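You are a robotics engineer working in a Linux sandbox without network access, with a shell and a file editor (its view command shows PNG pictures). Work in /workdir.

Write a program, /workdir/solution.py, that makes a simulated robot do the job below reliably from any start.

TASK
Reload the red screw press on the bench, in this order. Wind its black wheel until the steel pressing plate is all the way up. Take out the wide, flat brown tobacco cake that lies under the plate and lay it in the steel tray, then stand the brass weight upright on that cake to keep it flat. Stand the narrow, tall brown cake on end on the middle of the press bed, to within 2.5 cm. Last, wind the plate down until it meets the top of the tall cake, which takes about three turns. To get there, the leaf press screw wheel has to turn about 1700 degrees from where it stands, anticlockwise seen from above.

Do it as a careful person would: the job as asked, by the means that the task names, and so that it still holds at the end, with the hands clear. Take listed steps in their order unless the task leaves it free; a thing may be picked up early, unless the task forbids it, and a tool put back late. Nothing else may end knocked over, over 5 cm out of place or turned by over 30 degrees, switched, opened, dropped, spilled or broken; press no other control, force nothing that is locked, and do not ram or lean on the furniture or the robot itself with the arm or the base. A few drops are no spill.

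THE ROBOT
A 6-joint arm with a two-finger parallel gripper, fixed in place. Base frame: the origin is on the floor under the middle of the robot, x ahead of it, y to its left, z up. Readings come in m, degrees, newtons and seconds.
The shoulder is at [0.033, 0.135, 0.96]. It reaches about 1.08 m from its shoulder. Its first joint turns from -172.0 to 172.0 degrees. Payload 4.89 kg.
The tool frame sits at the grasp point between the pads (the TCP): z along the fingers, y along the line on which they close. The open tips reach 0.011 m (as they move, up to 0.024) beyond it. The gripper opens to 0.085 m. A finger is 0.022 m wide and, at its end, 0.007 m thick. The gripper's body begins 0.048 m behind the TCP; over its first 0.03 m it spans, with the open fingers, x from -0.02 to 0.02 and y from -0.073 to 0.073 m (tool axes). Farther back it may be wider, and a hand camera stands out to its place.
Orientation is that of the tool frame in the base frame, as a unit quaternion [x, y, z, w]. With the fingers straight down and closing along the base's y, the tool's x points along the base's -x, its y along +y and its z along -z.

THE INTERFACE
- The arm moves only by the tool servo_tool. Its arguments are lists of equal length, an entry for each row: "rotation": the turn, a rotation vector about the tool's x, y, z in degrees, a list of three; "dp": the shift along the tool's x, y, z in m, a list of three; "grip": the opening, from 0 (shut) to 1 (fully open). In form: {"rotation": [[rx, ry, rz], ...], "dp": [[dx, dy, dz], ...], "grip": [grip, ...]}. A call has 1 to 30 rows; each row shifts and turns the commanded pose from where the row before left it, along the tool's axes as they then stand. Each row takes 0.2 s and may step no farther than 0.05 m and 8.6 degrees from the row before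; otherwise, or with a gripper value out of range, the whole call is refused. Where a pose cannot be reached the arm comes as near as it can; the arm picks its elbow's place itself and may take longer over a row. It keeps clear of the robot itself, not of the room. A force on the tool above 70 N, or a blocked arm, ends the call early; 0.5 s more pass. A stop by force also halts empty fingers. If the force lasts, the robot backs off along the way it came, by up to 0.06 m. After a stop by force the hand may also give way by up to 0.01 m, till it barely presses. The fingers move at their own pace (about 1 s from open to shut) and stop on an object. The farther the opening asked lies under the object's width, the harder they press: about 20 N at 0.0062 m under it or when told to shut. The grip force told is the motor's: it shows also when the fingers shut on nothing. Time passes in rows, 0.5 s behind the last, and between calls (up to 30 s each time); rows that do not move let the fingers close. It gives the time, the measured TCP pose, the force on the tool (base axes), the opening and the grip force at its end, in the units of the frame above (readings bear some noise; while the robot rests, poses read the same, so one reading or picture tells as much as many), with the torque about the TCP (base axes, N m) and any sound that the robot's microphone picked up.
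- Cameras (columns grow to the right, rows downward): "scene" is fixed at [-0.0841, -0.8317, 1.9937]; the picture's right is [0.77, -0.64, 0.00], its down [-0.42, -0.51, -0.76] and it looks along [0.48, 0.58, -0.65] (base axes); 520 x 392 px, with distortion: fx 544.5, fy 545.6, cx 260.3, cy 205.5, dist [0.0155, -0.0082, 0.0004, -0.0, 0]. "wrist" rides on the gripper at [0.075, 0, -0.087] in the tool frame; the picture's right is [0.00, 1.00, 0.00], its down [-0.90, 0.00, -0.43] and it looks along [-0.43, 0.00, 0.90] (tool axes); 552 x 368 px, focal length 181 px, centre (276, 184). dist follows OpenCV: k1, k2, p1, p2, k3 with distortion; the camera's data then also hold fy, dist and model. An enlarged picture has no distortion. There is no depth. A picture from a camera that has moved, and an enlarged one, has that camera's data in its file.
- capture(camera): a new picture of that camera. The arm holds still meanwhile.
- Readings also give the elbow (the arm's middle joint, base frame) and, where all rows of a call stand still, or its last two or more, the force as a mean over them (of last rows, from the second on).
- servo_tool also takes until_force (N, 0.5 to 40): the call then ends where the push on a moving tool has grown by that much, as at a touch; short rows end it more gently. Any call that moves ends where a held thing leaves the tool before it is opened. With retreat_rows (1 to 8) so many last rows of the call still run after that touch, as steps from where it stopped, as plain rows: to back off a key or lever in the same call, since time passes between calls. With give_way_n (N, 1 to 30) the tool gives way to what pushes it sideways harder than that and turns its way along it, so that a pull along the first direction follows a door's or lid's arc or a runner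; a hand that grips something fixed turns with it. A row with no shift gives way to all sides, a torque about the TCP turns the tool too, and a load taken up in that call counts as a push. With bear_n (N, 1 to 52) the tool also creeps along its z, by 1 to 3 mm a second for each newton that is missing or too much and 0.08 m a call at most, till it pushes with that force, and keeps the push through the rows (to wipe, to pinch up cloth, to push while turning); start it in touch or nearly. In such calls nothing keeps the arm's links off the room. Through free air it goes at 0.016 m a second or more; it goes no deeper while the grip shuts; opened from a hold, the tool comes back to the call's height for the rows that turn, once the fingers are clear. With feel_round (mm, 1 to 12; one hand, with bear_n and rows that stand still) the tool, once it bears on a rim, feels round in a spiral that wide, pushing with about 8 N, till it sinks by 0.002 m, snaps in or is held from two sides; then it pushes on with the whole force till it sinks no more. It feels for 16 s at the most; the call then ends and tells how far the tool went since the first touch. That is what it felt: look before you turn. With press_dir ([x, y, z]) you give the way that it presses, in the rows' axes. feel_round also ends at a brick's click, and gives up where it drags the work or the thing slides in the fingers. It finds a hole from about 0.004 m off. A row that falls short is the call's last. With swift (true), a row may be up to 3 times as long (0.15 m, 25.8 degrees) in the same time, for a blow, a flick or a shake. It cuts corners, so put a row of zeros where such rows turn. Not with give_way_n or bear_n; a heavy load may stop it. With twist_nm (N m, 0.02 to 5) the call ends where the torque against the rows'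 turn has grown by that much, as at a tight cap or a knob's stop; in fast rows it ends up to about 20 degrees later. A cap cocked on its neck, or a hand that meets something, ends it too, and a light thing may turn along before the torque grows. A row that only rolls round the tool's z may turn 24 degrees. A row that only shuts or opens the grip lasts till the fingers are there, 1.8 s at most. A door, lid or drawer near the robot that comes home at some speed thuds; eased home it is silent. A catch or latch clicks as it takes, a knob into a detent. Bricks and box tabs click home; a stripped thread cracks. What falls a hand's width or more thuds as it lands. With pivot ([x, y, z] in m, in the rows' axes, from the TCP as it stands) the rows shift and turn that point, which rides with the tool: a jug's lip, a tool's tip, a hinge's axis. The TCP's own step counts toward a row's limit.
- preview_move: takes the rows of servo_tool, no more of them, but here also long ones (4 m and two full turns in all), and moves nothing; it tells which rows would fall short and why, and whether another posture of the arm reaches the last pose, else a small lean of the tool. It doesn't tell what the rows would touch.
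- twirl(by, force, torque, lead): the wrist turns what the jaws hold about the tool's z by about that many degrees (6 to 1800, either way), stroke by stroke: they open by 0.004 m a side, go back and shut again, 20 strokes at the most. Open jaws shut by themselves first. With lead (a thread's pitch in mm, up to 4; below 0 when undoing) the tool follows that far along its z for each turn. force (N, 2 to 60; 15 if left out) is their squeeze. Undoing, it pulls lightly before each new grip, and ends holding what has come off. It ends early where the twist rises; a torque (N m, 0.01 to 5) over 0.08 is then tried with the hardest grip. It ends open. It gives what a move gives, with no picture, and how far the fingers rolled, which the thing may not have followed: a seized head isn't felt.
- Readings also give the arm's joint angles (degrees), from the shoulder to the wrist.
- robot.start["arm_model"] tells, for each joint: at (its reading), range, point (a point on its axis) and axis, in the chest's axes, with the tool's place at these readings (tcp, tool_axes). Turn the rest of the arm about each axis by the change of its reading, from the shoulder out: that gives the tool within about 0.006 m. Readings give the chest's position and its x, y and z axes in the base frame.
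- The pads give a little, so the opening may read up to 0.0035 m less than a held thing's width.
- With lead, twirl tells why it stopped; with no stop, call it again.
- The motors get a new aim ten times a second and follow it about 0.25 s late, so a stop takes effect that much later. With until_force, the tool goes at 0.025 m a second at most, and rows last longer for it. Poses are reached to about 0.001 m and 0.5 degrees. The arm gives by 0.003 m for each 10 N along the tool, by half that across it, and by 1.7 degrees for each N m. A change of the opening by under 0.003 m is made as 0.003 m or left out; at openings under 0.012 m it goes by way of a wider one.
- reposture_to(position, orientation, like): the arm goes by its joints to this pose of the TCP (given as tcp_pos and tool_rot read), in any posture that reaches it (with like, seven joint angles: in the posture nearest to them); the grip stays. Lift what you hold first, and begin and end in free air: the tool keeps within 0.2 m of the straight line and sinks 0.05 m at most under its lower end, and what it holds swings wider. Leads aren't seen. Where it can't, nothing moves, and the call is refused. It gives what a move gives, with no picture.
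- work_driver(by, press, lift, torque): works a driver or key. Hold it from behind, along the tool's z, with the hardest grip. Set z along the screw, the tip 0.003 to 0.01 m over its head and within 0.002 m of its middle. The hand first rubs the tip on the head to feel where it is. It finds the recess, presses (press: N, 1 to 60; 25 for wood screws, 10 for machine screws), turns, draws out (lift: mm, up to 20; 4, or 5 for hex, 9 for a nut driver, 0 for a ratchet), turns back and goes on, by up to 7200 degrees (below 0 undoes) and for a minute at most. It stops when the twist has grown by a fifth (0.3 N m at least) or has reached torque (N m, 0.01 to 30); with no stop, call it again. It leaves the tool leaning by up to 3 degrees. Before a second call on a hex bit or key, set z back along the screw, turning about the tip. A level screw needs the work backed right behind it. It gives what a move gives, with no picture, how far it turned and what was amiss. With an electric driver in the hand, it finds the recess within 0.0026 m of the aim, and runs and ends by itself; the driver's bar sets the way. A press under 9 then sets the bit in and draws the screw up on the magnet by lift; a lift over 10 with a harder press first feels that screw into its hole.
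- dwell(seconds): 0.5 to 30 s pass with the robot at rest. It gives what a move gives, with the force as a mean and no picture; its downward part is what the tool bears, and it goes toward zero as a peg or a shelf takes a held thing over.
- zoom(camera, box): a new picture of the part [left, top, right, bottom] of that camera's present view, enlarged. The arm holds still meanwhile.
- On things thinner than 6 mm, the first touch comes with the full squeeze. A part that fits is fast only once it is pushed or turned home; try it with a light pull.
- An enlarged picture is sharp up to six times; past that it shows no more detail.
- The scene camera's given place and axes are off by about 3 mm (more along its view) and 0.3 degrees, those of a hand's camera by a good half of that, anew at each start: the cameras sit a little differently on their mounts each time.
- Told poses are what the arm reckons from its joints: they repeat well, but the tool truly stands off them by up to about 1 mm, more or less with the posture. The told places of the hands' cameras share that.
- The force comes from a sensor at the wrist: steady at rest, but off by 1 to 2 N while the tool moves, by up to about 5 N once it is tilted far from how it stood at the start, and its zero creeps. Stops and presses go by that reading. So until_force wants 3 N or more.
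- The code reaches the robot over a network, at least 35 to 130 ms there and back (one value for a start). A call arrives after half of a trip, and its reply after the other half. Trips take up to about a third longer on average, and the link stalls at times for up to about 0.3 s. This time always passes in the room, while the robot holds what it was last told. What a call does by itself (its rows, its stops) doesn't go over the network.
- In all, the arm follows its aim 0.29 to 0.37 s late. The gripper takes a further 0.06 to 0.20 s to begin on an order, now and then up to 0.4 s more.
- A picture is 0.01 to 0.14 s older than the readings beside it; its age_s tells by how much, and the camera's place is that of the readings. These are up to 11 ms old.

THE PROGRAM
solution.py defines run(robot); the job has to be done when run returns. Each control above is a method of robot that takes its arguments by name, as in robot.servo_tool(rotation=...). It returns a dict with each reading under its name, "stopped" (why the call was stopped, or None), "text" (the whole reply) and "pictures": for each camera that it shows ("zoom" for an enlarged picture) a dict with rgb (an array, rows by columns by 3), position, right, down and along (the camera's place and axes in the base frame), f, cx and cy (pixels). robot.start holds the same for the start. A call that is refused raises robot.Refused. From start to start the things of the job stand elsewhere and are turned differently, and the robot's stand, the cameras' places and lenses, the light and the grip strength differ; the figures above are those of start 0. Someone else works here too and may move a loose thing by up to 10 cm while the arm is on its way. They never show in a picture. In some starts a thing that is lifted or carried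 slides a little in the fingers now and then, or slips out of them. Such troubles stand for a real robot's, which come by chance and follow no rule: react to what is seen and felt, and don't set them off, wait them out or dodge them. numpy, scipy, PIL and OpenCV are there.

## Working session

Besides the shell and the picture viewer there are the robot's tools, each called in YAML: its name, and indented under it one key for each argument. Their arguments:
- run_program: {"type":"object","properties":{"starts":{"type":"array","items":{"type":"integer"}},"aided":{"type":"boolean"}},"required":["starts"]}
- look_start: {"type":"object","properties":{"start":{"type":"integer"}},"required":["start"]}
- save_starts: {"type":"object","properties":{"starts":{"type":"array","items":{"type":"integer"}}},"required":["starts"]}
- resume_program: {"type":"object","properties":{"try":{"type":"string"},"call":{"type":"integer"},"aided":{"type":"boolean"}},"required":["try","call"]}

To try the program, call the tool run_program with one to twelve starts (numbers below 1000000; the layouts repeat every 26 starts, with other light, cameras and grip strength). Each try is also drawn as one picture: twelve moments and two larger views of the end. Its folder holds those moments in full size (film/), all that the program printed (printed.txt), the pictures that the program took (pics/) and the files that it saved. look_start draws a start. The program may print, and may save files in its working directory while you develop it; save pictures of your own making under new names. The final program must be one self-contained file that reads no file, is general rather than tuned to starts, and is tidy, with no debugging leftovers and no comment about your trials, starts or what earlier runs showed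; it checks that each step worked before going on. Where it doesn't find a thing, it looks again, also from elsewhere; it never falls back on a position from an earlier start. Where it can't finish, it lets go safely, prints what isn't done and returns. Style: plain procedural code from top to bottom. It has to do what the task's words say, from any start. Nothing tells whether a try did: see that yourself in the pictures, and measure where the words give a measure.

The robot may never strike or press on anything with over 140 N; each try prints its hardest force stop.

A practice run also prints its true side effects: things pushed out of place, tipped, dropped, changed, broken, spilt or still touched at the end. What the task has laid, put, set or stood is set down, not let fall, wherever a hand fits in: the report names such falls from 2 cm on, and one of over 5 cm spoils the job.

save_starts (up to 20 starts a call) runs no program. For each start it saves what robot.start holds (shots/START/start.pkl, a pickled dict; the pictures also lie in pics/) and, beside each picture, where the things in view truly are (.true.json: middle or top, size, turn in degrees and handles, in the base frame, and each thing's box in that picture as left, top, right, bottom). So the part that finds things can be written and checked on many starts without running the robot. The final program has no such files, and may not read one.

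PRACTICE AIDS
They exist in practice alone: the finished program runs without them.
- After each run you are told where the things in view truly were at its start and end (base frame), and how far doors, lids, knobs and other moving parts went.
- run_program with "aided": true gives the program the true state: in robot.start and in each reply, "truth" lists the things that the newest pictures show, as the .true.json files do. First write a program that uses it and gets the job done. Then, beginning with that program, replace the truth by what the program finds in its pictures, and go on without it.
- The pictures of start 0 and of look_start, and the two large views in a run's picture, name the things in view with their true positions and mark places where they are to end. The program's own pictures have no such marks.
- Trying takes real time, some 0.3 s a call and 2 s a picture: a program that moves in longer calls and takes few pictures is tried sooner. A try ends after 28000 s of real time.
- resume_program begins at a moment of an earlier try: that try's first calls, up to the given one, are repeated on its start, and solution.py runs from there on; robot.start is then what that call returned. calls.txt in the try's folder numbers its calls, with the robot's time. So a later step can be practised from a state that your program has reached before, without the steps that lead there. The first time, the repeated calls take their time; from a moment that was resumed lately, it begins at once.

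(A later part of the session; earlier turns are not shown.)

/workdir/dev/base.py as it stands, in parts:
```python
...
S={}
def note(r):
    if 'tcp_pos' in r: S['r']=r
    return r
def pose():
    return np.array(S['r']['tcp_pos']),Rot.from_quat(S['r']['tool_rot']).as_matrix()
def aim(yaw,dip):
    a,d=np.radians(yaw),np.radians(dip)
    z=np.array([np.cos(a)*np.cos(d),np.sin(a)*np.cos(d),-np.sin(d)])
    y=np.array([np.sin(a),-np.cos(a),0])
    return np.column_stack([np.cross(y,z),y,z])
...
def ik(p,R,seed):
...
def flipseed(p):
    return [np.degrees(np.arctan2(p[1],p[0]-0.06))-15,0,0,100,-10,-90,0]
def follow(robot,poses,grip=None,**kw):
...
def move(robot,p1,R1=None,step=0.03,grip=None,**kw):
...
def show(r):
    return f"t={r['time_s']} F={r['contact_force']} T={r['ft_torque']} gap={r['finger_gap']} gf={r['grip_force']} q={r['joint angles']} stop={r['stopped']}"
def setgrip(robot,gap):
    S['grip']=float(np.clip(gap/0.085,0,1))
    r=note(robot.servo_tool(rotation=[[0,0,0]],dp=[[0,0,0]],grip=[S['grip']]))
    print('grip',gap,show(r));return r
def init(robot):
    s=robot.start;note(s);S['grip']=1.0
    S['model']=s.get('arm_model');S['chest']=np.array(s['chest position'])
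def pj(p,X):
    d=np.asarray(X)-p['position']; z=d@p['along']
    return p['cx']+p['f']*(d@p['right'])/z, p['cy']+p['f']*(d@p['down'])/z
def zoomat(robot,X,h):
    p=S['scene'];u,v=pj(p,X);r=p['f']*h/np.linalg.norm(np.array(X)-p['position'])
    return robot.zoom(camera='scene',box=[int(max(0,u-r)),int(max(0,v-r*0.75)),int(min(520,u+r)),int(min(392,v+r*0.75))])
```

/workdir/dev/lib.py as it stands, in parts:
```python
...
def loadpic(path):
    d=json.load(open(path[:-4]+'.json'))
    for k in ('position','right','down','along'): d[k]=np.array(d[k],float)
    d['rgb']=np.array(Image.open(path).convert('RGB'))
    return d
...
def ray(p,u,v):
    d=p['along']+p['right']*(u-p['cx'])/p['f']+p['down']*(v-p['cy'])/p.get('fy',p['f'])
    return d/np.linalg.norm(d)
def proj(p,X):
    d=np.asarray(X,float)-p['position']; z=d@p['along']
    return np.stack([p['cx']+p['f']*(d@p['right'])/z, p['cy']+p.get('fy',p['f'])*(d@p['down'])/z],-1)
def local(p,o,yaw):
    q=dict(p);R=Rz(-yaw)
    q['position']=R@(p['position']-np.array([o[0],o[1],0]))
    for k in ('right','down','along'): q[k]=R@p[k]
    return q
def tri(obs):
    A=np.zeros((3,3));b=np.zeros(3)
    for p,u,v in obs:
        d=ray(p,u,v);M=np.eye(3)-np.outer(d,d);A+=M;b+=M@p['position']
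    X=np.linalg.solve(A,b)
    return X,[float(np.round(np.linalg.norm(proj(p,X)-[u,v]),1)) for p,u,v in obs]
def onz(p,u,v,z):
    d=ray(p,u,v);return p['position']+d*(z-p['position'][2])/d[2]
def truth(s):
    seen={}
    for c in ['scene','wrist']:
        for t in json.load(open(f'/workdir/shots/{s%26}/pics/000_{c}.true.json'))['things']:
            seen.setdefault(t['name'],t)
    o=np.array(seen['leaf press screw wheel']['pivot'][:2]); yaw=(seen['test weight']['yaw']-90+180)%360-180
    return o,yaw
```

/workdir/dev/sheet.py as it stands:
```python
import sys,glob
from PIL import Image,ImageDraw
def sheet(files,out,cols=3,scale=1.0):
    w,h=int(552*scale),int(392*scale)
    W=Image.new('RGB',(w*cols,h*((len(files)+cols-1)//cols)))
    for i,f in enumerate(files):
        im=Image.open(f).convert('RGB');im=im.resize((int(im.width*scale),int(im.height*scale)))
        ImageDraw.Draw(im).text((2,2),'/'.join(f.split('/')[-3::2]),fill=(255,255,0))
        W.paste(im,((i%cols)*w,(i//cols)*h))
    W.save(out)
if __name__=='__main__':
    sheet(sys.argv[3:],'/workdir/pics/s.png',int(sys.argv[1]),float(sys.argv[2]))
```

View /workdir/pics/s.png

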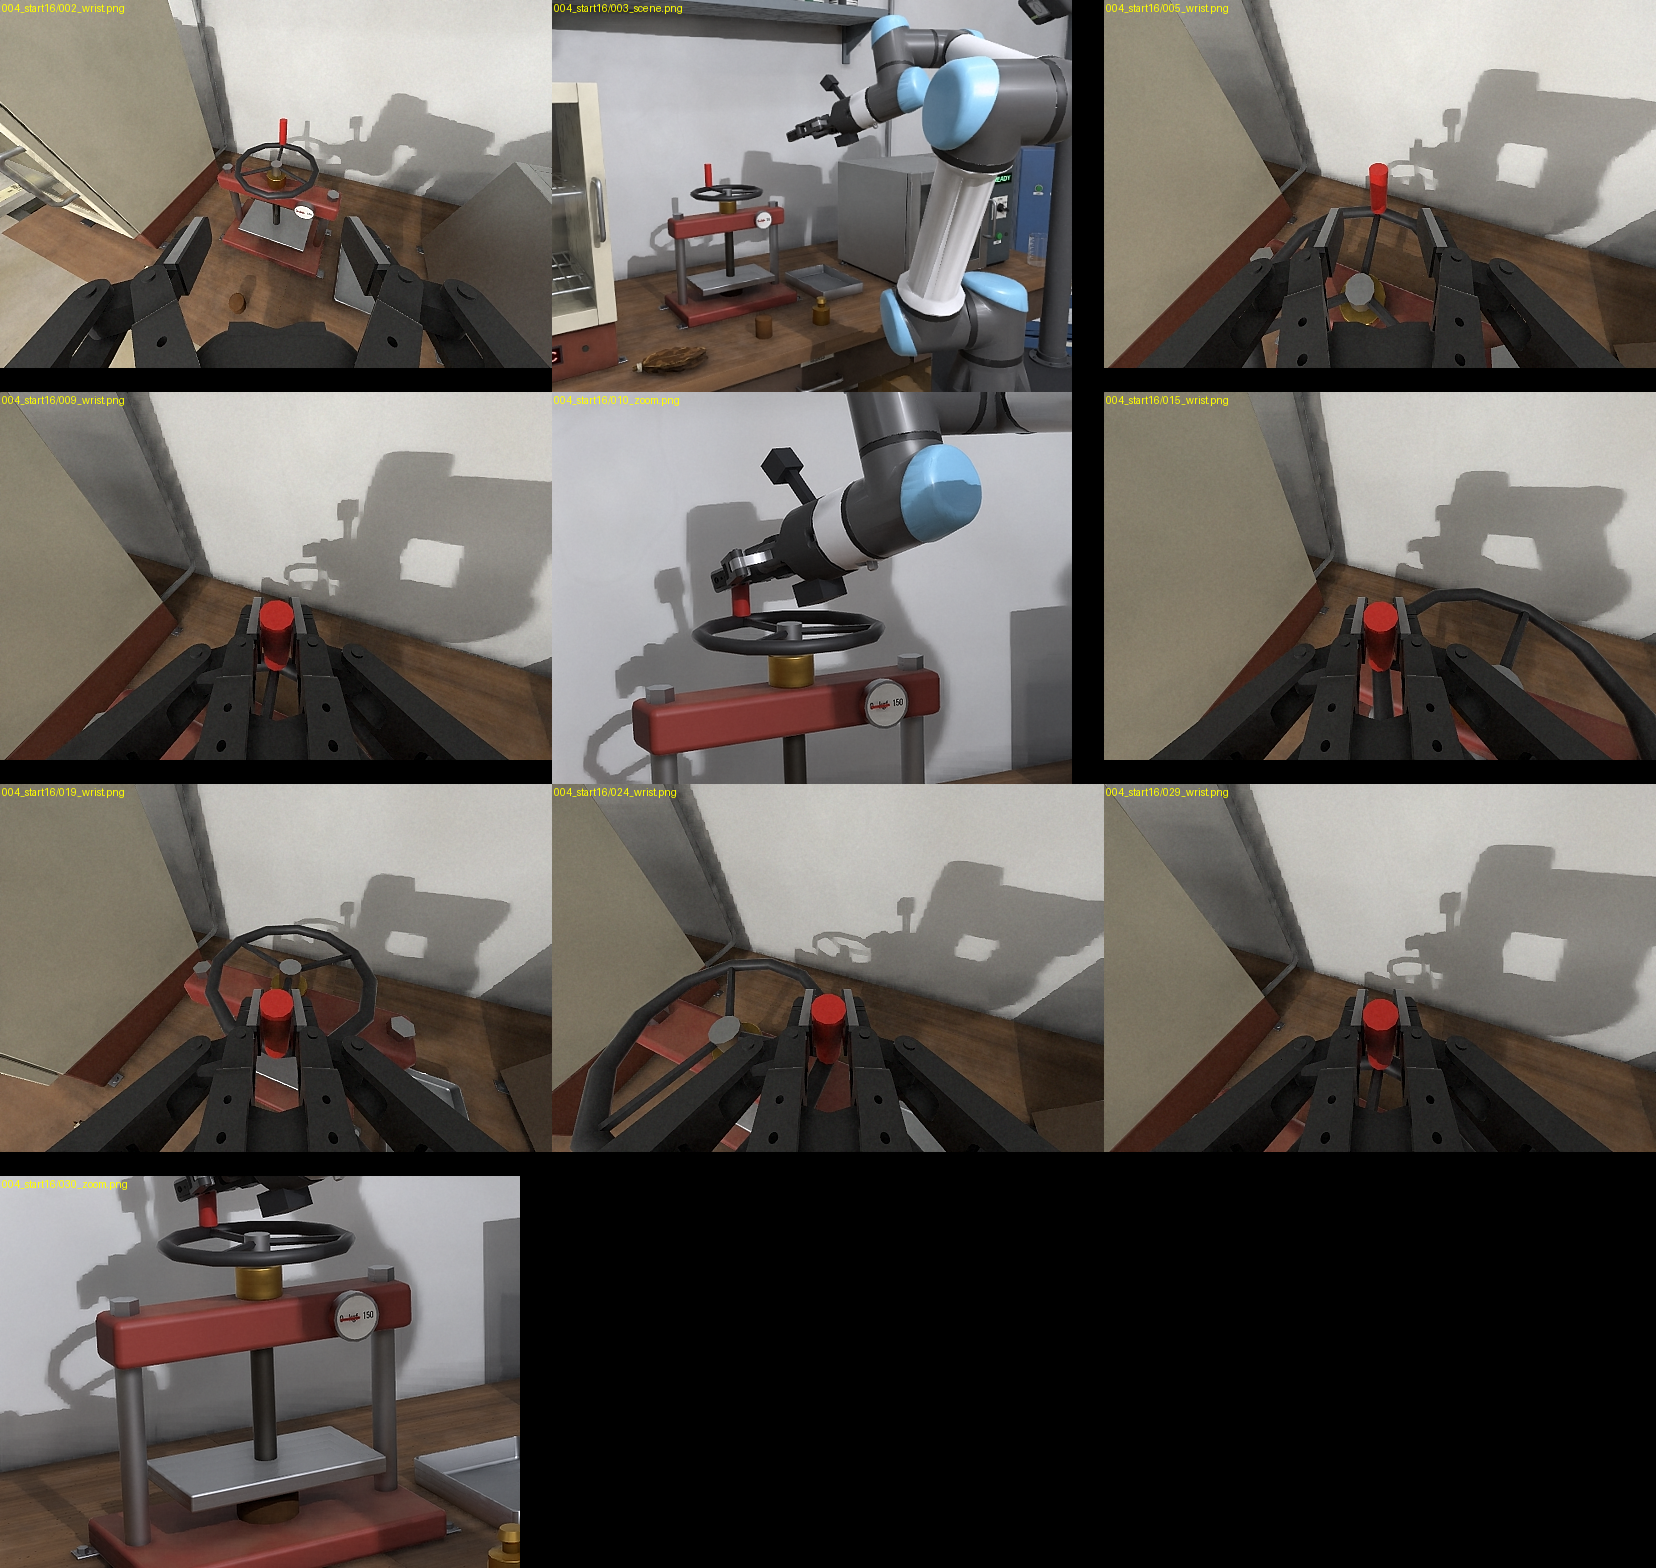

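```bash
cd /workdir; cat > dev/e2.py <<'E'
def run(robot):
    init(robot);S['scene']=robot.start['pictures']['scene']
    tr=robot.start['truth']
    w=[t for t in tr if 'wheel' in t['name']][0]
    P=np.array(w['pivot']);H=np.array(w['handles'][0])
    R=aim(-12,0);p=np.array([0.58,-0.1,1.25])
    q,ok=ik(p,R,flipseed(p));print(q,ok)
    r=note(robot.reposture_to(position=p.tolist(),orientation=Rot.from_matrix(R).as_quat().tolist(),like=q.tolist()))
    print(show(r));out=[]
    out.append((pose(),zoomat(robot,p-R[:,2]*0.13,0.2)))
    setgrip(robot,0.04)
    out.append((pose(),zoomat(robot,p-R[:,2]*0.07,0.13)))
    move(robot,p,R@Rot.from_euler('z',-90,degrees=True).as_matrix())
    out.append((pose(),zoomat(robot,p-R[:,2]*0.07,0.13)))
    setgrip(robot,0.085)
    out.append((pose(),zoomat(robot,p-R[:,2]*0.07,0.13)))
    pickle.dump(out,open('z.pkl','wb'))
E
cat dev/base.py dev/e2.py > solution.py
```

```text
(no output)
```

run_program:
  starts: [16]
  aided: true

```text
start 16: the program ran to its end; ended at 11 s after 8 calls; force stops 0; side effects: none; picture: runs/005_start16/film.png
truly, at the start (base frame, m): leaf press screw wheel middle [0.686, -0.288, 1.119], turned to 1700.0 degrees (shut 0.0, open 2240.0); pressed tobacco cake middle [0.679, -0.283, 0.862], turned 45.0 degrees; parts tray top [0.467, -0.453, 0.824], turned 135.0 degrees; test weight middle [0.424, -0.212, 0.851], turned 45.0 degrees; pressed tobacco cake middle [0.537, -0.113, 0.842], turned 45.0 degrees; leaf press bed top [0.679, -0.283, 0.85], turned -135.0 degrees
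truly, at the end (base frame, m): leaf press screw wheel middle [0.686, -0.288, 1.119], turned to 1700.0 degrees (shut 0.0, open 2240.0); pressed tobacco cake middle [0.679, -0.283, 0.862], turned 45.0 degrees; parts tray top [0.467, -0.453, 0.824], turned 135.0 degrees; test weight middle [0.424, -0.212, 0.851], turned 45.0 degrees; pressed tobacco cake middle [0.537, -0.113, 0.842], turned 45.0 degrees; leaf press bed top [0.679, -0.283, 0.85], turned -135.0 degrees; leaf press platen middle [0.679, -0.283, 0.897], slid to 0.0425 (shut 0.0, open 0.056)
truly, parts that move: leaf press screw wheel turns from 0 (shut) to 2240 (open) degrees: 1700 at the start, 1700 to 1700 on the way, 1700 at the end; leaf press platen slides from 0 (shut) to 56 (open) mm: 42.5 at the start, 42.5 to 42.5 on the way, 42.5 at the end; leaf press needle turns from 0 (shut) to 180 (open) degrees: -0 at the start, -0 to -0 on the way, -0 at the end
[-37.6707 -18.792    0.     110.6073   1.8172 -64.3279   0.0009] True
t=3.9 F=[-2.6, 1.6, -6.3] T=[-0.38, -0.8, -0.08] gap=0.0852 gf=0.1 q=[-37.8, -18.8, 0.0, 110.5, 1.6, -64.0, -0.1] stop=None
grip 0.04 t=5.8 F=[-2.5, 1.6, -6.1] T=[-0.38, -0.78, -0.08] gap=0.0399 gf=0.0 q=[-37.8, -18.8, 0.0, 110.5, 1.6, -64.1, -0.1] stop=None
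move [ 0.58 -0.1   1.25] err mm [-0.1  0.2  0.4] deg 0.13 t=9.2 F=[-1.9, 0.9, -6.1] T=[-0.4, -0.79, 0.0] gap=0.0399 gf=0.0 q=[-37.8, -18.9, 0.0, 110.6, 1.6, -64.1, -90.1] stop=None
grip 0.085 t=10.8 F=[-1.9, 1.1, -6.0] T=[-0.39, -0.77, -0.04] gap=0.0852 gf=0.1 q=[-37.8, -18.9, 0.0, 110.6, 1.6, -64.1, -90.0] stop=None
```

```bash
cd /workdir/dev; cat > m2.py <<'E'
from lib import *
out=pickle.load(open('/workdir/runs/005_start16/z.pkl','rb'))
ims=[]
for i,((p,R),r) in enumerate(out):
    z=r['pictures']['zoom']
    a=0 if i<2 else 1
    sgn=1 if R[2,a]>0 else -1
    k=2800 if i==0 else 3600
    W,H=800,640
    uu,vv=np.meshgrid(np.arange(W),np.arange(H))
    zz=0.03-uu/k; xx=sgn*(H/2-vv)/k
    X=p+zz[...,None]*R[:,2]+xx[...,None]*R[:,a]
    uv=proj(z,X).astype(np.float32)
    im=cv2.remap(z['rgb'],uv[...,0]-.5,uv[...,1]-.5,cv2.INTER_CUBIC)
    im=(255*(im/255.)**0.6).astype(np.uint8)
    for t in np.arange(0.02,-0.3,-0.02):
        u=int((0.03-t)*k);cv2.line(im,(u,0),(u,H),(0,255,0),1);cv2.putText(im,'%d'%round(t*1000),(u+2,12),0,0.4,(255,0,0))
    for t in np.arange(-0.1,0.11,0.02):
        v=int(H/2-sgn*t*k);cv2.line(im,(0,v),(W,v),(0,255,0),1);cv2.putText(im,'%d'%round(t*1000),(2,v-2),0,0.4,(255,0,0))
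    ims.append(im)
Image.fromarray(np.vstack([np.hstack(ims[:2]),np.hstack(ims[2:])])).save('/workdir/pics/s.png')
E
python3 m2.py
```

```text
(no output)
```

View /workdir/pics/s.png

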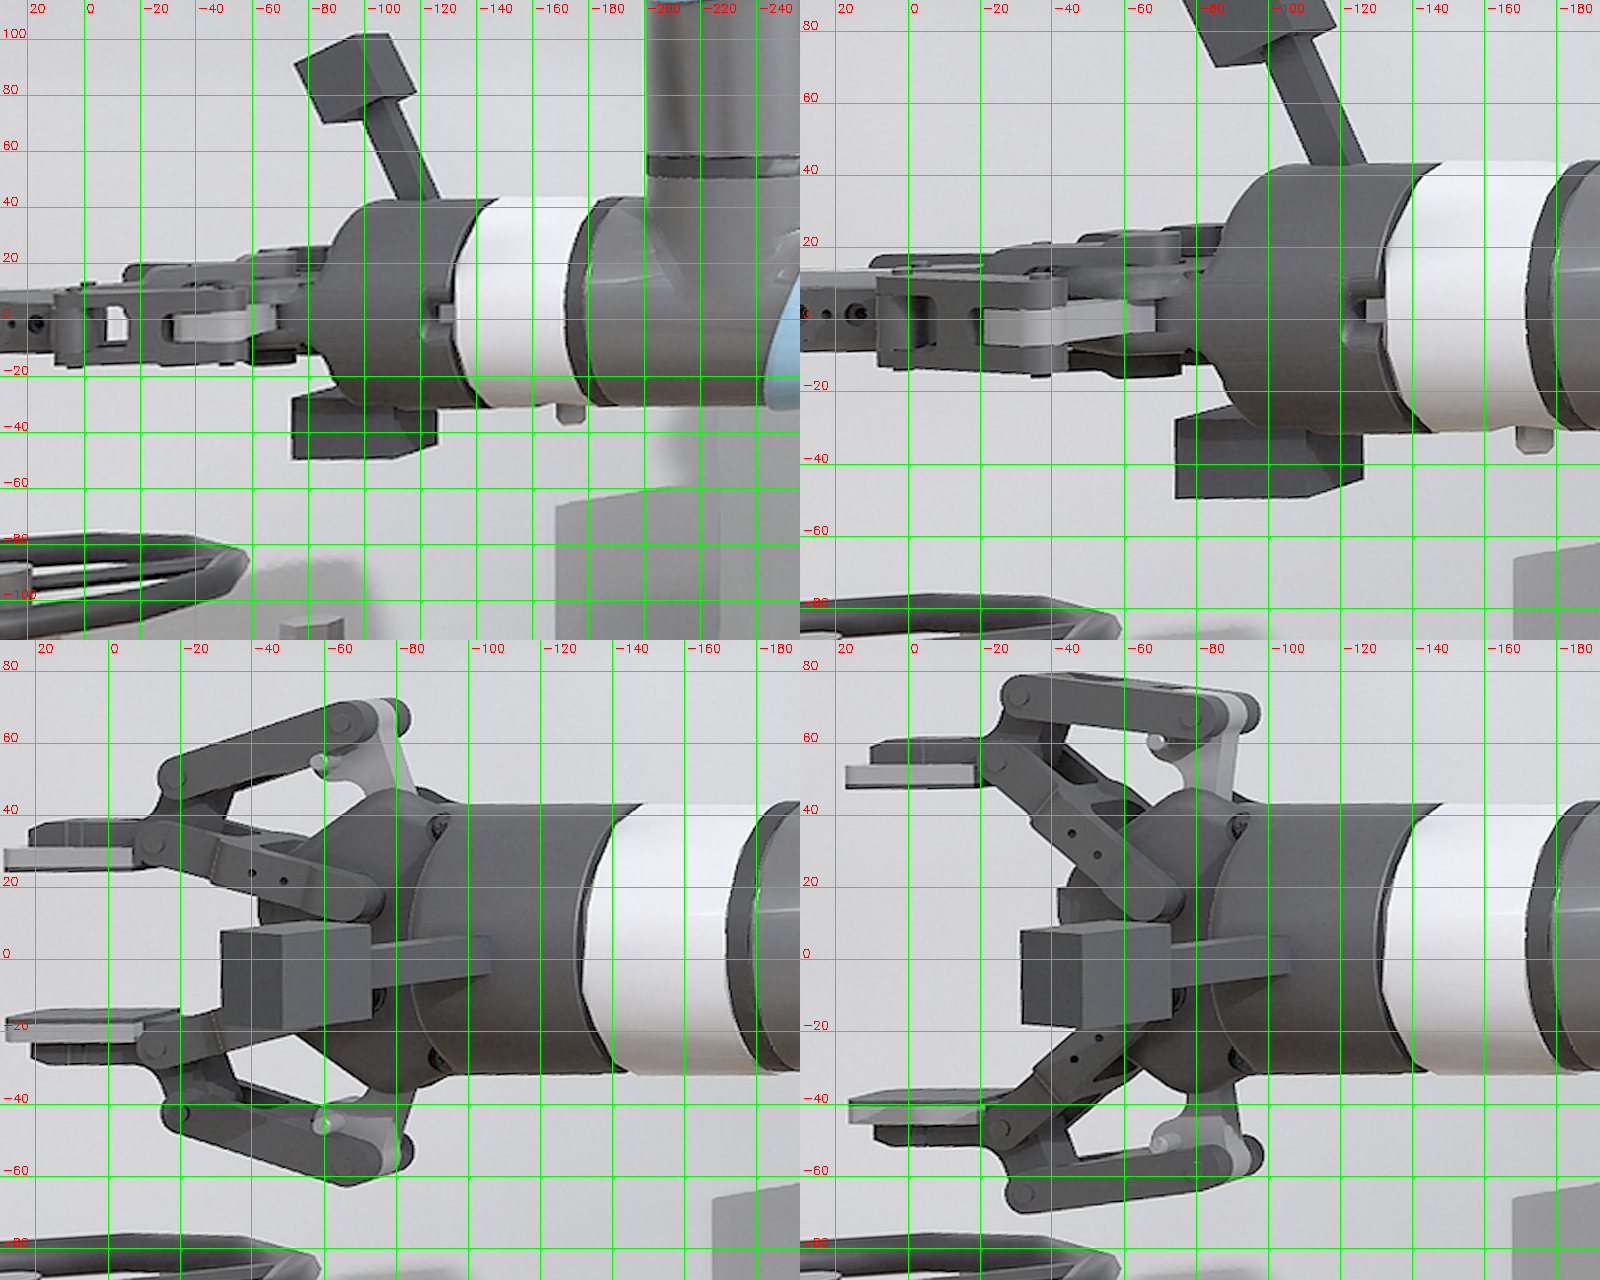

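```bash
cd /workdir; cat > dev/e3.py <<'E'
def now(r): return [t.get('now') for t in r.get('truth',[]) if 'wheel' in t['name']]
def wzoom(robot,X,h):
    p=robot.capture(camera='wrist')['pictures']['wrist'];u,v=pj(p,X);r=p['f']*h/((np.array(X)-p['position'])@p['along'])
    return robot.zoom(camera='wrist',box=[int(max(0,u-r)),int(max(0,v-r*0.667)),int(min(552,u+r)),int(min(368,v+r*0.667))])
def run(robot):
    init(robot);S['scene']=robot.start['pictures']['scene']
    tr=robot.start['truth']
    w=[t for t in tr if 'wheel' in t['name']][0]
    P=np.array(w['pivot']);H=np.array(w['handles'][0])
    yaw=[t for t in tr if 'weight' in t['name']][0]['yaw']-90
    Q=Rot.from_euler('z',yaw,degrees=True).as_matrix()
    W=lambda x,y,z: Q@np.array([x,y,z])+[P[0],P[1],0]
    az=np.degrees(np.arctan2(P[1],P[0]-0.06))
    R=aim(az,20);u=np.array([np.cos(np.radians(az)),np.sin(np.radians(az)),0])
    p=P-u*0.25;p[2]=1.27
    q,ok=ik(p,R,flipseed(p));print(q,ok)
    r=note(robot.reposture_to(position=p.tolist(),orientation=Rot.from_matrix(R).as_quat().tolist(),like=q.tolist()))
    G=np.r_[H[:2],1.165]
    r=move(robot,G-R[:,2]*0.08,R,grip=0.6)
    move(robot,G,R,step=0.01)
    setgrip(robot,0.0)
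    a0=np.arctan2(*(H-P)[1::-1])
    circ=lambda angs:[(np.r_[P[:2]+0.085*np.array([np.cos(a),np.sin(a)]),G[2]],R) for a in a0+np.radians(angs)]
    for k in range(6):
        r=follow(robot,circ(k*270+np.arange(1,31)*9))
        print(k,show(r),now(r))
    for k in range(6):
        r=follow(robot,circ(1620+k*30+np.arange(1,11)*3),until_force=12)
        print(k,show(r),now(r),r['text'])
        if r['stopped']:break
    r=note(robot.dwell(seconds=0.5));print(show(r),now(r))
    setgrip(robot,0.05)
    p,_=pose();move(robot,p-R[:,2]*0.06+[0,0,0.03],R)
    move(robot,W(-0.25,0,1.2),aim(yaw,20),grip=1)
    move(robot,W(-0.2,0,0.93),aim(yaw,15))
    wzoom(robot,W(0,0,0.91),0.17)
    wzoom(robot,W(-0.05,0,0.89),0.06)
    move(robot,W(-0.2,0.1,0.95),aim(yaw-25,20))
    wzoom(robot,W(0,0,0.91),0.17)
    move(robot,W(-0.2,-0.2,0.97),aim(yaw-15,35))
    wzoom(robot,W(-0.03,-0.27,0.83),0.15)
    wzoom(robot,W(0,0,0.91),0.17)
    move(robot,W(-0.31,-0.13,0.91),aim(yaw,35))
    wzoom(robot,W(-0.23,-0.13,0.85),0.06)
    wzoom(robot,W(-0.03,-0.27,0.83),0.15)
    zoomat(robot,W(0,0,0.97),0.25)
E
cat dev/base.py dev/e3.py > solution.py
```

```text
(no output)
```

run_program:
  starts: [20]
  aided: true

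```text
start 20: the program ran to its end; ended at 68 s after 34 calls; force stops 0; side effects: none; picture: runs/006_start20/film.png
truly, at the start (base frame, m): leaf press screw wheel middle [0.739, 0.332, 1.119], turned to 1700.0 degrees (shut 0.0, open 2240.0); pressed tobacco cake middle [0.73, 0.33, 0.862], turned 90.0 degrees; parts tray top [0.7, 0.06, 0.824], turned -180.0 degrees; test weight middle [0.5, 0.2, 0.851], turned 90.0 degrees; pressed tobacco cake middle [0.51, 0.35, 0.842], turned 90.0 degrees; leaf press bed top [0.73, 0.33, 0.85], turned -90.0 degrees; leaf conditioner door middle [0.539, -0.271, 0.993], turned to 0.0 degrees (shut 0.0, open 110.0)
truly, at the end (base frame, m): leaf press screw wheel middle [0.721, 0.328, 1.119], turned to 74.7 degrees (shut 0.0, open 2240.0); pressed tobacco cake middle [0.73, 0.33, 0.862], turned 90.0 degrees; parts tray top [0.7, 0.06, 0.824], turned -180.0 degrees; test weight middle [0.5, 0.2, 0.851], turned 90.0 degrees; pressed tobacco cake middle [0.51, 0.35, 0.842], turned 90.0 degrees; leaf press bed top [0.73, 0.33, 0.85], turned -90.0 degrees; gloves drawer middle [0.595, 0.25, 0.701], slid to 0.0 (shut 0.0, open 0.348); leaf press needle middle [0.686, 0.258, 1.042], turned to -0.0 degrees (shut 0.0, open 180.0); parts tray middle [0.7, 0.06, 0.835], turned -180.0 degrees; leaf press platen middle [0.73, 0.33, 0.938], slid to 0.0019 (shut 0.0, open 0.056); tied leaf stack middle [0.49, 0.57, 0.832], turned -96.0 degrees
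truly, parts that move: leaf press screw wheel turns from 0 (shut) to 2240 (open) degrees: 1700 at the start, 74.6 to 1700.6 on the way, 74.7 at the end; leaf conditioner door turns from 0 (shut) to 110 (open) degrees: 0 at the start, 0 to 0 on the way, 0 at the end; leaf press platen slides from 0 (shut) to 56 (open) mm: 42.5 at the start, 1.9 to 42.5 on the way, 1.9 at the end; gloves drawer slides from 0 (shut) to 348 (open) mm: 0 at the start, 0 to 0 on the way, 0 at the end; leaf press needle turns from 0 (shut) to 180 (open) degrees: -0 at the start, -0 to -0 on the way, -0 at the end
top=None [626.8]
4 t=43.8 F=[-3.4, -5.7, -3.3] T=[0.17, -0.31, 0.26] gap=0.0172 gf=36.6 q=[1.6, 17.0, 0.0, 76.7, -18.5, -67.0, -9.1] stop=None [357.9]
5 t=50.5 F=[-13.8, 5.0, -3.0] T=[0.13, -0.25, 0.25] gap=0.0176 gf=36.8 q=[12.0, 8.4, 0.0, 87.4, -14.9, -76.2, -5.0] stop=None [84.1]
0 t=51.9 F=[2.0, -4.0, -3.2] T=[0.15, -0.42, -0.48] gap=0.0172 gf=36.5 q=[11.2, 8.0, 0.0, 87.6, -15.1, -77.2, -4.8] stop=stopped in row 3: the force on the tool changed by as much as was asked; the commanded pose now lies on the row's line, as far along as the tool got [74.6] time_s: 51.9
tcp_pos: [0.646, 0.3071, 1.1648]
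tool_rot: [0.801, 0.176, 0.558, -0.124]
contact_force: [2.0, -4.0, -3.2]
ft_torque: [0.15, -0.42, -0.48]
finger_gap: 0.0172
grip_force: 36.5
joint angles: [11.2, 8.0, 0.0, 87.6, -15.1, -77.2, -4.8]
elbow: [0.117, 0.0181, 1.3809]
joints allow a turn about the tool's z of: [180.0, -170.0]
chest position: [0.0001, -0.0002, 0.9599]
chest axes: [[1.0, -0.0001, 0.0], [0.0001, 1.0, 0.0003], [0.0, -0.0003, 1.0]]
stopped in row 3: the force on the tool changed by as much as was asked; the commanded pose now lies on the row's line, as far along as the tool got
t=53.0 F=[1.8, -3.8, -3.0] T=[0.11, -0.39, -0.49] gap=0.0172 gf=37.0 q=[11.2, 8.0, 0.0, 87.6, -15.2, -77.2, -4.8] stop=None [74.6]
grip 0.05 t=55.0 F=[1.6, 1.8, -4.7] T=[0.15, -0.45, -0.14] gap=0.05 gf=0.0 q=[11.2, 8.0, 0.0, 87.6, -15.1, -77.3, -4.7] stop=None
move [0.5953 0.2823 1.2153] err mm [-0.1  2.1 -0.5] deg 1.14 t=56.3 F=[2.2, 2.0, -3.9] T=[0.13, -0.33, -0.13] gap=0.05 gf=0.2 q=[7.6, -0.2, 0.0, 89.2, -22.2, -71.5, -7.1] stop=None
move [0.48 0.33 1.2 ] err mm [ 0.8 -0.4 -0.2] deg 0.33 t=58.0 F=[2.3, 1.1, -5.3] T=[-0.05, -0.54, -0.1] gap=0.0853 gf=0.0 q=[39.1, 1.1, 0.0, 90.8, -23.1, -126.4, 15.6] stop=None
move [0.53 0.33 0.93] err mm [-0.6 -0.1  0.2] deg 0.24 t=60.7 F=[2.3, 0.7, -4.5] T=[-0.04, -0.47, -0.06] gap=0.0853 gf=0.0 q=[35.3, 18.6, 0.0, 116.1, 26.7, -124.1, 10.2] stop=None
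move [0.53 0.43 0.95] err mm [ 0.3 -0.3 -0.2] deg 0.52 t=62.5 F=[2.4, 0.7, -4.8] T=[-0.3, -0.39, -0.14] gap=0.0853 gf=0.0 q=[50.1, 45.2, 0.0, 70.2, -30.1, -154.9, 52.6] stop=None
move [0.53 0.13 0.97] err mm [-0.1  0.5  0.6] deg 0.40 t=65.5 F=[2.5, 0.7, -3.8] T=[-0.15, -0.18, -0.13] gap=0.0853 gf=0.1 q=[9.3, 3.3, 0.0, 116.8, -7.1, -109.6, 14.5] stop=None
move [0.42 0.2  0.91] err mm [ 0.  -0.5  0. ] deg 0.38 t=67.5 F=[2.6, 1.7, -3.7] T=[-0.11, -0.18, -0.18] gap=0.0853 gf=0.1 q=[19.8, -2.4, 0.0, 133.2, 4.5, -106.4, 11.6] stop=None
```

```bash
cd /workdir; python3 dev/sheet.py 3 1 $(ls runs/006_start20/pics/*zoom.png);ls runs/006_start20/pics/*zoom.png; cat runs/006_start20/calls.txt | head -14
```

```text
runs/006_start20/pics/026_zoom.png
runs/006_start20/pics/028_zoom.png
runs/006_start20/pics/032_zoom.png
runs/006_start20/pics/035_zoom.png
runs/006_start20/pics/037_zoom.png
runs/006_start20/pics/041_zoom.png
runs/006_start20/pics/043_zoom.png
runs/006_start20/pics/044_zoom.png
1 3.9 s reposture_to
2 6.4 s servo_tool
3 8.7 s servo_tool
4 10.4 s servo_tool
5 17.1 s servo_tool
6 23.8 s servo_tool
7 30.4 s servo_tool
8 37.1 s servo_tool
9 43.8 s servo_tool
10 50.5 s servo_tool
11 51.9 s servo_tool
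12 53.0 s dwell
13 55.0 s servo_tool
14 56.3 s servo_tool
```

View /workdir/pics/s.png

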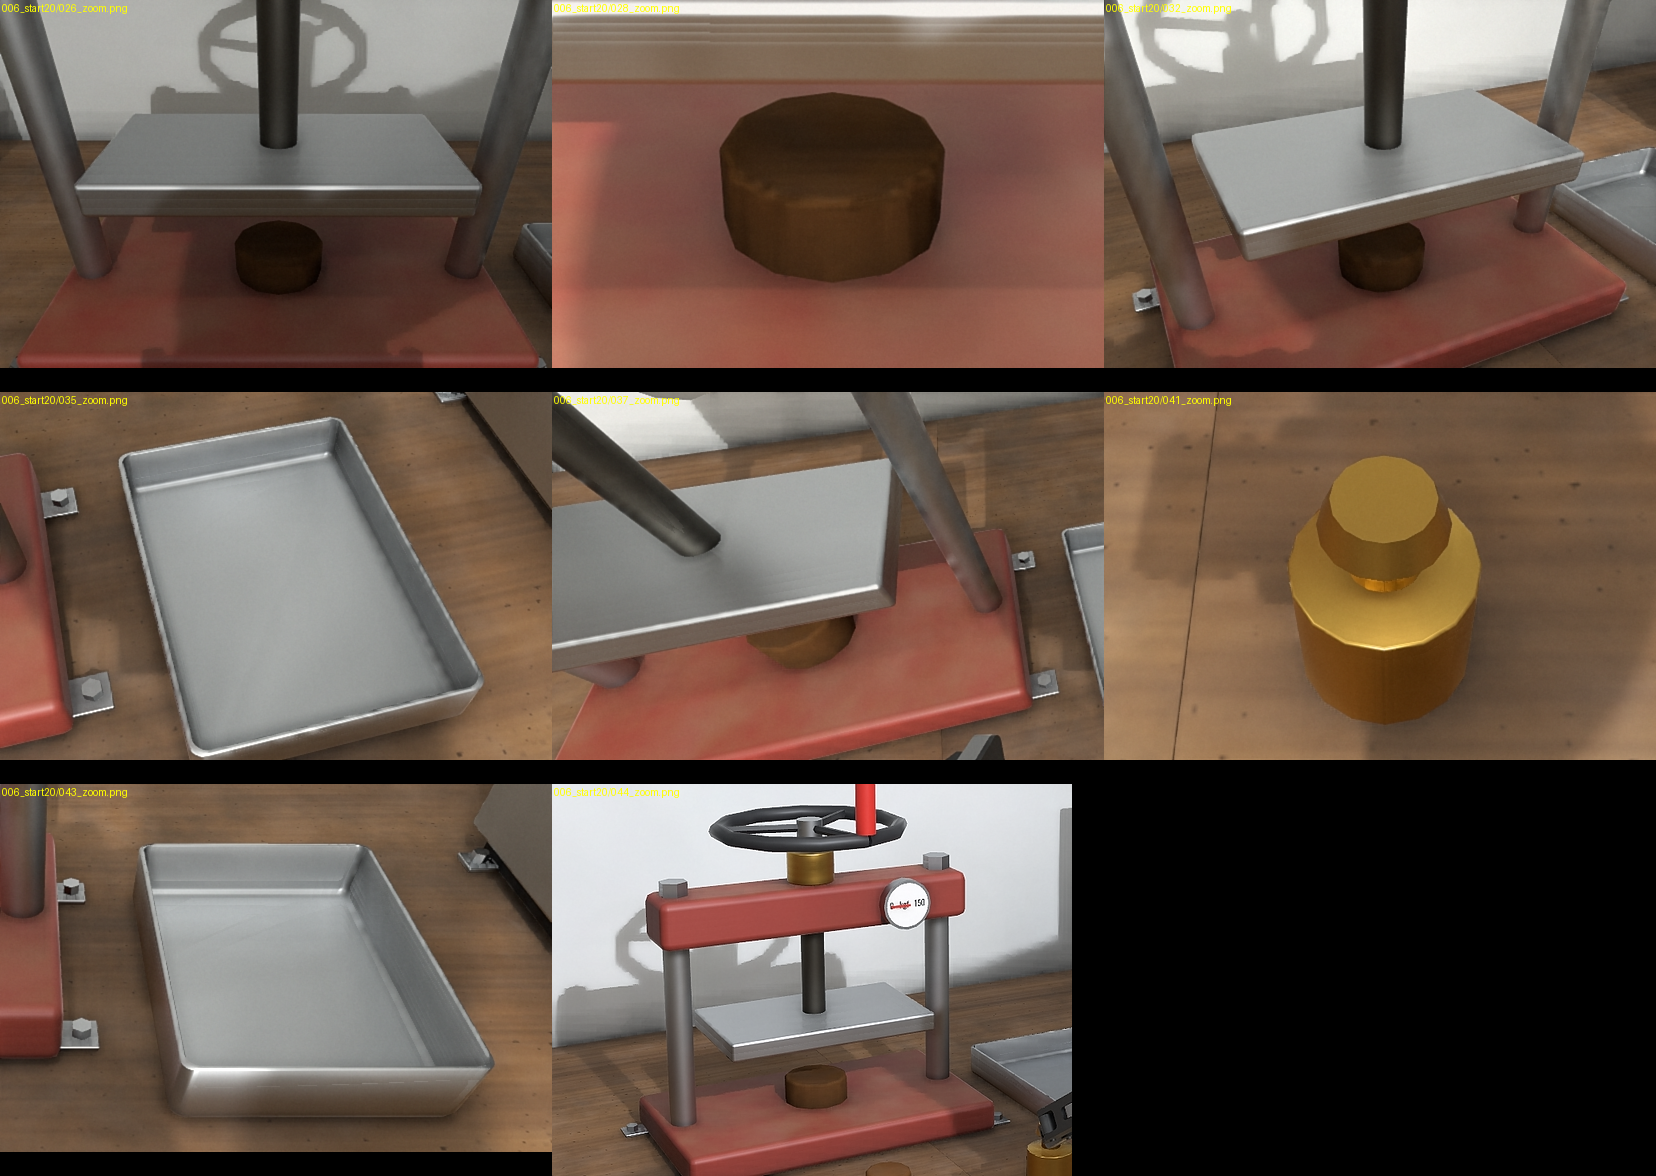

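```bash
cd /workdir/dev; cat > m3.py <<'E'
from lib import *
import glob
F=sorted(glob.glob('/workdir/runs/006_start20/pics/*zoom.png'))
A=[local(loadpic(f),*truth(20)) for f in F]
def o(x,y):
    i=int(x//552)+3*int(y//392);return (A[i],x%552,y%392)
def t(name,*pts): print(name,*tri([o(*p) for p in pts]))
def z(name,p,h): print(name,onz(*o(*p),h))
t('plate FL top',(77,186),(1244,234))
t('plate FR top',(480,186),(1582,153),(882,587))
t('plate FL bot',(81,213),(1249,261))
t('plate FR bot',(476,214),(1579,172),(895,603))
t('plate RL',(134,114),(1193,135))
t('plate RR',(421,114),(1474,90),(891,459))
z('cake front foot',(832,281),0.85)
z('base FL',(20,356),0.85);z('base FR',(536,356),0.85);z('base RR',(1003,529),0.85);z('base FR',(1030,700),0.85)
z('col L front',(93,278),0.85);z('col R',(463,278),0.85);z('colR l',(445,268),0.85);z('colR r',(481,268),0.85)
t('tray RL',(120,455),(138,845));t('tray RR',(340,417),(371,844));t('tray FR',(485,684),(496,1066));t('tray FL',(192,758),(180,1070))
z('w foot',(1384,724),0.82);z('w top',(1384,499),0.881);z('w top l',(1330,499),0.881)
for h in (0.858,0.86,0.862):z('w shoulder',(1384,650),h);z('w sh l',(1289,567),h)
z('cond foot',(1,1),0.82) 
z('cond',(551,522),0.825);z('cond',(460,395),0.825);z('cond',(480,845),0.825)
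# beam from the scene zoom, on the plane x=-0.025
def onx(p,u,v,x):
    d=ray(p,u,v);return p['position']+d*(x-p['position'][0])/d[0]
for n,p,x in [('plate FL top',(733,1046),-0.055),('plate FL bot',(733,1061),-0.055),('beam FL top',(664,905),-0.025),('beam FL bot',(666,950),-0.025),('beam FR top',(964,876),-0.025),('beam FR bot',(964,912),-0.025),('gauge top',(908,880),-0.04),('gauge bot',(908,929),-0.04),('hub top',(810,820),0),('rim l',(709,831),0.04),('base FL bot',(666,1165),-0.075)]:
    print(n,onx(*o(*p),x))
E
python3 m3.py
```

```text
plate FL top [-0.0589  0.0964  0.9348] [1.2, 1.3]
plate FR top [-0.0561 -0.0994  0.9331] [3.0, 1.6, 4.1]
plate FL bot [-0.0615  0.0972  0.9222] [1.0, 1.0]
plate FR bot [-0.0578 -0.1003  0.9211] [2.7, 3.6, 2.2]
plate RL [0.057  0.0973 0.9358] [0.2, 0.2]
plate RR [ 0.0579 -0.0994  0.9349] [4.2, 2.5, 2.4]
cake front foot [-0.0306 -0.0001  0.85  ]
base FL [-0.0874  0.1427  0.85  ]
base FR [-0.0881 -0.1424  0.85  ]
base RR [ 0.0809 -0.1511  0.85  ]
base FR [-0.0979 -0.153   0.85  ]
col L front [-0.012   0.1263  0.85  ]
col R [-0.0124 -0.1256  0.85  ]
colR l [-0.0001 -0.1168  0.85  ]
colR r [-0.0001 -0.1422  0.85  ]
tray RL [ 0.0733 -0.2022  0.8444] [1.8, 1.6]
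tray RR [ 0.0651 -0.3386  0.8492] [1.0, 1.1]
tray FR [-0.1276 -0.3381  0.8469] [0.2, 0.3]
tray FL [-0.127  -0.2005  0.8442] [0.7, 0.6]
w foot [-0.2516 -0.13    0.82  ]
w top [-0.2319 -0.1303  0.881 ]
w top l [-0.2319 -0.1201  0.881 ]
w shoulder [-0.2521 -0.1302  0.858 ]
w sh l [-0.2322 -0.1102  0.858 ]
w shoulder [-0.2532 -0.1302  0.86  ]
w sh l [-0.2335 -0.1104  0.86  ]
w shoulder [-0.2542 -0.1303  0.862 ]
w sh l [-0.2348 -0.1107  0.862 ]
cond foot [2.2177 1.249  0.82  ]
cond [-0.0277 -0.4401  0.825 ]
cond [ 0.0965 -0.4413  0.825 ]
cond [ 0.1201 -0.4423  0.825 ]
plate FL top [-0.055   0.0972  0.9394]
plate FL bot [-0.055   0.0978  0.9255]
beam FL top [-0.025   0.1441  1.0672]
beam FL bot [-0.025   0.1444  1.0267]
beam FR top [-0.025  -0.148   1.0623]
beam FR bot [-0.025  -0.1476  1.0265]
gauge top [-0.04   -0.082   1.0683]
gauge bot [-0.04   -0.0811  1.021 ]
hub top [ 0.     -0.0018  1.1261]
rim l [0.04   0.0821 1.1168]
base FL bot [-0.075   0.1671  0.8489]
```

```bash
cd /workdir; cat > dev/e4.py <<'E'
def now(r): return [t.get('now') for t in r.get('truth',[]) if 'wheel' in t['name']]
def run(robot):
    print(robot.start.keys())
    init(robot);S['grip']=0
    P=np.array([0.73,0.33,0]);p,R=pose()
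    a=np.degrees(np.arctan2(*(p-P)[1::-1]))
    circ=lambda angs:[(np.r_[P[:2]+0.085*np.array([np.cos(a),np.sin(a)]),1.165],R) for a in np.radians(angs)]
    for k in range(40):
        r=follow(robot,circ([a+3*k+3]))
        p,_=pose();b=np.arctan2(*(p-P)[1::-1]);F=np.array(r['contact_force'])-[2.2,1.8,-4.7]
        print(k,'ang %.1f r %.4f Ft %.1f Fr %.1f Fz %.1f'%(np.degrees(b)%360,np.linalg.norm((p-P)[:2]),F@[-np.sin(b),np.cos(b),0],F@[np.cos(b),np.sin(b),0],F[2]),r['ft_torque'],now(r),r['stopped'])
        if F@[-np.sin(b),np.cos(b),0]<-25:break
    print(r['text'])
    setgrip(robot,0.05)
    p,_=pose();r=move(robot,p-R[:,2]*0.06+[0,0,0.03],R);print(now(r))
E
cat dev/base.py dev/e4.py > solution.py
```

```text
(no output)
```

resume_program:
  try: "006_start20"
  call: 10
  aided: true

```text
start 20: the program ran to its end; ended at 80 s after 31 calls; force stops 0; side effects: none; picture: runs/007_start20/film.png
truly, at the start (base frame, m): leaf press screw wheel middle [0.739, 0.332, 1.119], turned to 1700.0 degrees (shut 0.0, open 2240.0); pressed tobacco cake middle [0.73, 0.33, 0.862], turned 90.0 degrees; parts tray top [0.7, 0.06, 0.824], turned -180.0 degrees; test weight middle [0.5, 0.2, 0.851], turned 90.0 degrees; pressed tobacco cake middle [0.51, 0.35, 0.842], turned 90.0 degrees; leaf press bed top [0.73, 0.33, 0.85], turned -90.0 degrees; leaf conditioner door middle [0.539, -0.271, 0.993], turned to 0.0 degrees (shut 0.0, open 110.0)
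truly, at the end (base frame, m): leaf press screw wheel middle [0.73, 0.321, 1.119], turned to 0.0 degrees (shut 0.0, open 2240.0); pressed tobacco cake middle [0.73, 0.33, 0.862], turned 90.0 degrees; parts tray top [0.7, 0.06, 0.824], turned -180.0 degrees; test weight middle [0.5, 0.2, 0.851], turned 90.0 degrees; pressed tobacco cake middle [0.51, 0.35, 0.842], turned 90.0 degrees; leaf press bed top [0.73, 0.33, 0.85], turned -90.0 degrees; leaf press platen middle [0.73, 0.33, 0.94], slid to 0.0 (shut 0.0, open 0.056); parts tray middle [0.7, 0.06, 0.835], turned -180.0 degrees
truly, parts that move: leaf press screw wheel turns from 0 (shut) to 2240 (open) degrees: 1700 at the start, -0 to 1700.6 on the way, 0 at the end; leaf conditioner door turns from 0 (shut) to 110 (open) degrees: 0 at the start, 0 to 0 on the way, 0 at the end; leaf press platen slides from 0 (shut) to 56 (open) mm: 42.5 at the start, 0 to 42.5 on the way, 0 at the end
.24, -0.02] [61.5] None
7 ang 210.4 r 0.0818 Ft -2.8 Fr 15.5 Fz 0.1 [0.33, -0.47, -0.02] [59.2] None
8 ang 213.4 r 0.0816 Ft -4.8 Fr 4.9 Fz 0.7 [0.22, -0.2, 0.13] [56.5] None
9 ang 216.6 r 0.0817 Ft -5.1 Fr -2.3 Fz 0.8 [0.12, -0.21, 0.24] [53.3] None
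10 ang 219.1 r 0.0822 Ft -5.8 Fr -11.1 Fz 3.3 [0.16, -0.28, 0.11] [50.9] None
11 ang 222.4 r 0.0827 Ft -4.7 Fr -16.8 Fz 3.7 [0.25, -0.52, -0.02] [47.5] None
12 ang 225.8 r 0.0832 Ft -2.6 Fr -23.6 Fz 4.5 [0.09, -0.28, -0.03] [44.2] None
13 ang 228.0 r 0.0836 Ft -2.1 Fr -28.2 Fz 3.9 [0.26, -0.74, -0.06] [41.9] None
14 ang 231.2 r 0.0841 Ft -1.4 Fr -32.4 Fz 5.9 [0.02, -0.38, -0.19] [38.7] None
15 ang 233.9 r 0.0844 Ft -2.4 Fr -33.9 Fz 5.5 [0.01, -0.44, -0.1] [35.8] None
16 ang 236.9 r 0.0849 Ft -2.7 Fr -33.6 Fz 4.3 [0.21, -0.59, 0.02] [32.7] None
17 ang 239.7 r 0.0856 Ft -3.5 Fr -30.7 Fz 6.6 [0.14, -0.49, -0.05] [29.5] None
18 ang 242.8 r 0.0858 Ft -3.5 Fr -28.7 Fz 6.5 [0.19, -0.67, -0.06] [26.3] None
19 ang 246.1 r 0.0863 Ft -1.9 Fr -27.7 Fz 5.6 [0.29, -0.69, 0.02] [22.6] None
20 ang 249.2 r 0.0866 Ft -2.7 Fr -21.4 Fz 5.2 [0.22, -0.35, 0.19] [19.2] None
21 ang 251.5 r 0.0867 Ft -4.2 Fr -18.3 Fz 5.9 [0.13, -0.45, 0.22] [16.7] None
22 ang 254.8 r 0.0867 Ft -5.9 Fr -14.6 Fz 7.7 [0.2, -0.39, 0.34] [13.2] None
23 ang 258.5 r 0.0872 Ft -6.0 Fr -10.4 Fz 5.3 [0.22, -0.54, 0.2] [9.0] None
24 ang 261.4 r 0.0870 Ft -5.3 Fr -5.4 Fz 7.1 [0.16, -0.4, 0.25] [5.8] None
25 ang 264.6 r 0.0866 Ft -5.2 Fr -1.3 Fz 6.4 [0.07, -0.43, 0.17] [2.7] None
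26 ang 267.2 r 0.0863 Ft -6.1 Fr 1.3 Fz 6.6 [0.01, -0.3, 0.14] [0.2] None
27 ang 267.4 r 0.0862 Ft -17.7 Fr 6.5 Fz 5.1 [0.05, -0.45, 0.1] [-0.0] None
28 ang 268.5 r 0.0854 Ft -38.0 Fr 8.4 Fz 4.5 [-0.21, -0.11, 0.02] [-0.0] None
time_s: 76.7
tcp_pos: [0.7278, 0.2446, 1.1648]
tool_rot: [0.801, 0.192, 0.551, -0.134]
contact_force: [-36.0, -5.6, -0.2]
ft_torque: [-0.21, -0.11, 0.02]
finger_gap: 0.0172
grip_force: 36.7
joint angles: [0.9, 16.2, 0.0, 77.6, -19.3, -65.7, -9.7]
elbow: [0.1779, 0.0091, 1.3681]
joints allow a turn about the tool's z of: [180.0, -160.0]
chest position: [-0.0011, -0.0004, 0.96]
chest axes: [[1.0, 0.0, 0.0014], [0.0, 1.0, 0.0003], [-0.0014, -0.0003, 1.0]]
grip 0.05 t=79.1 F=[1.8, 1.8, -3.4] T=[0.09, -0.28, -0.12] gap=0.05 gf=0.0 q=[0.9, 15.9, 0.0, 77.9, -19.1, -65.6, -9.8] stop=None
move [0.6775 0.2194 1.2153] err mm [13.1  1.8 -3.2] deg 0.72 t=80.4 F=[2.8, 3.0, -4.5] T=[0.11, -0.38, -0.21] gap=0.05 gf=0.1 q=[-2.0, 9.1, 0.0, 80.2, -22.5, -63.3, -10.2] stop=None
[0.0]
```

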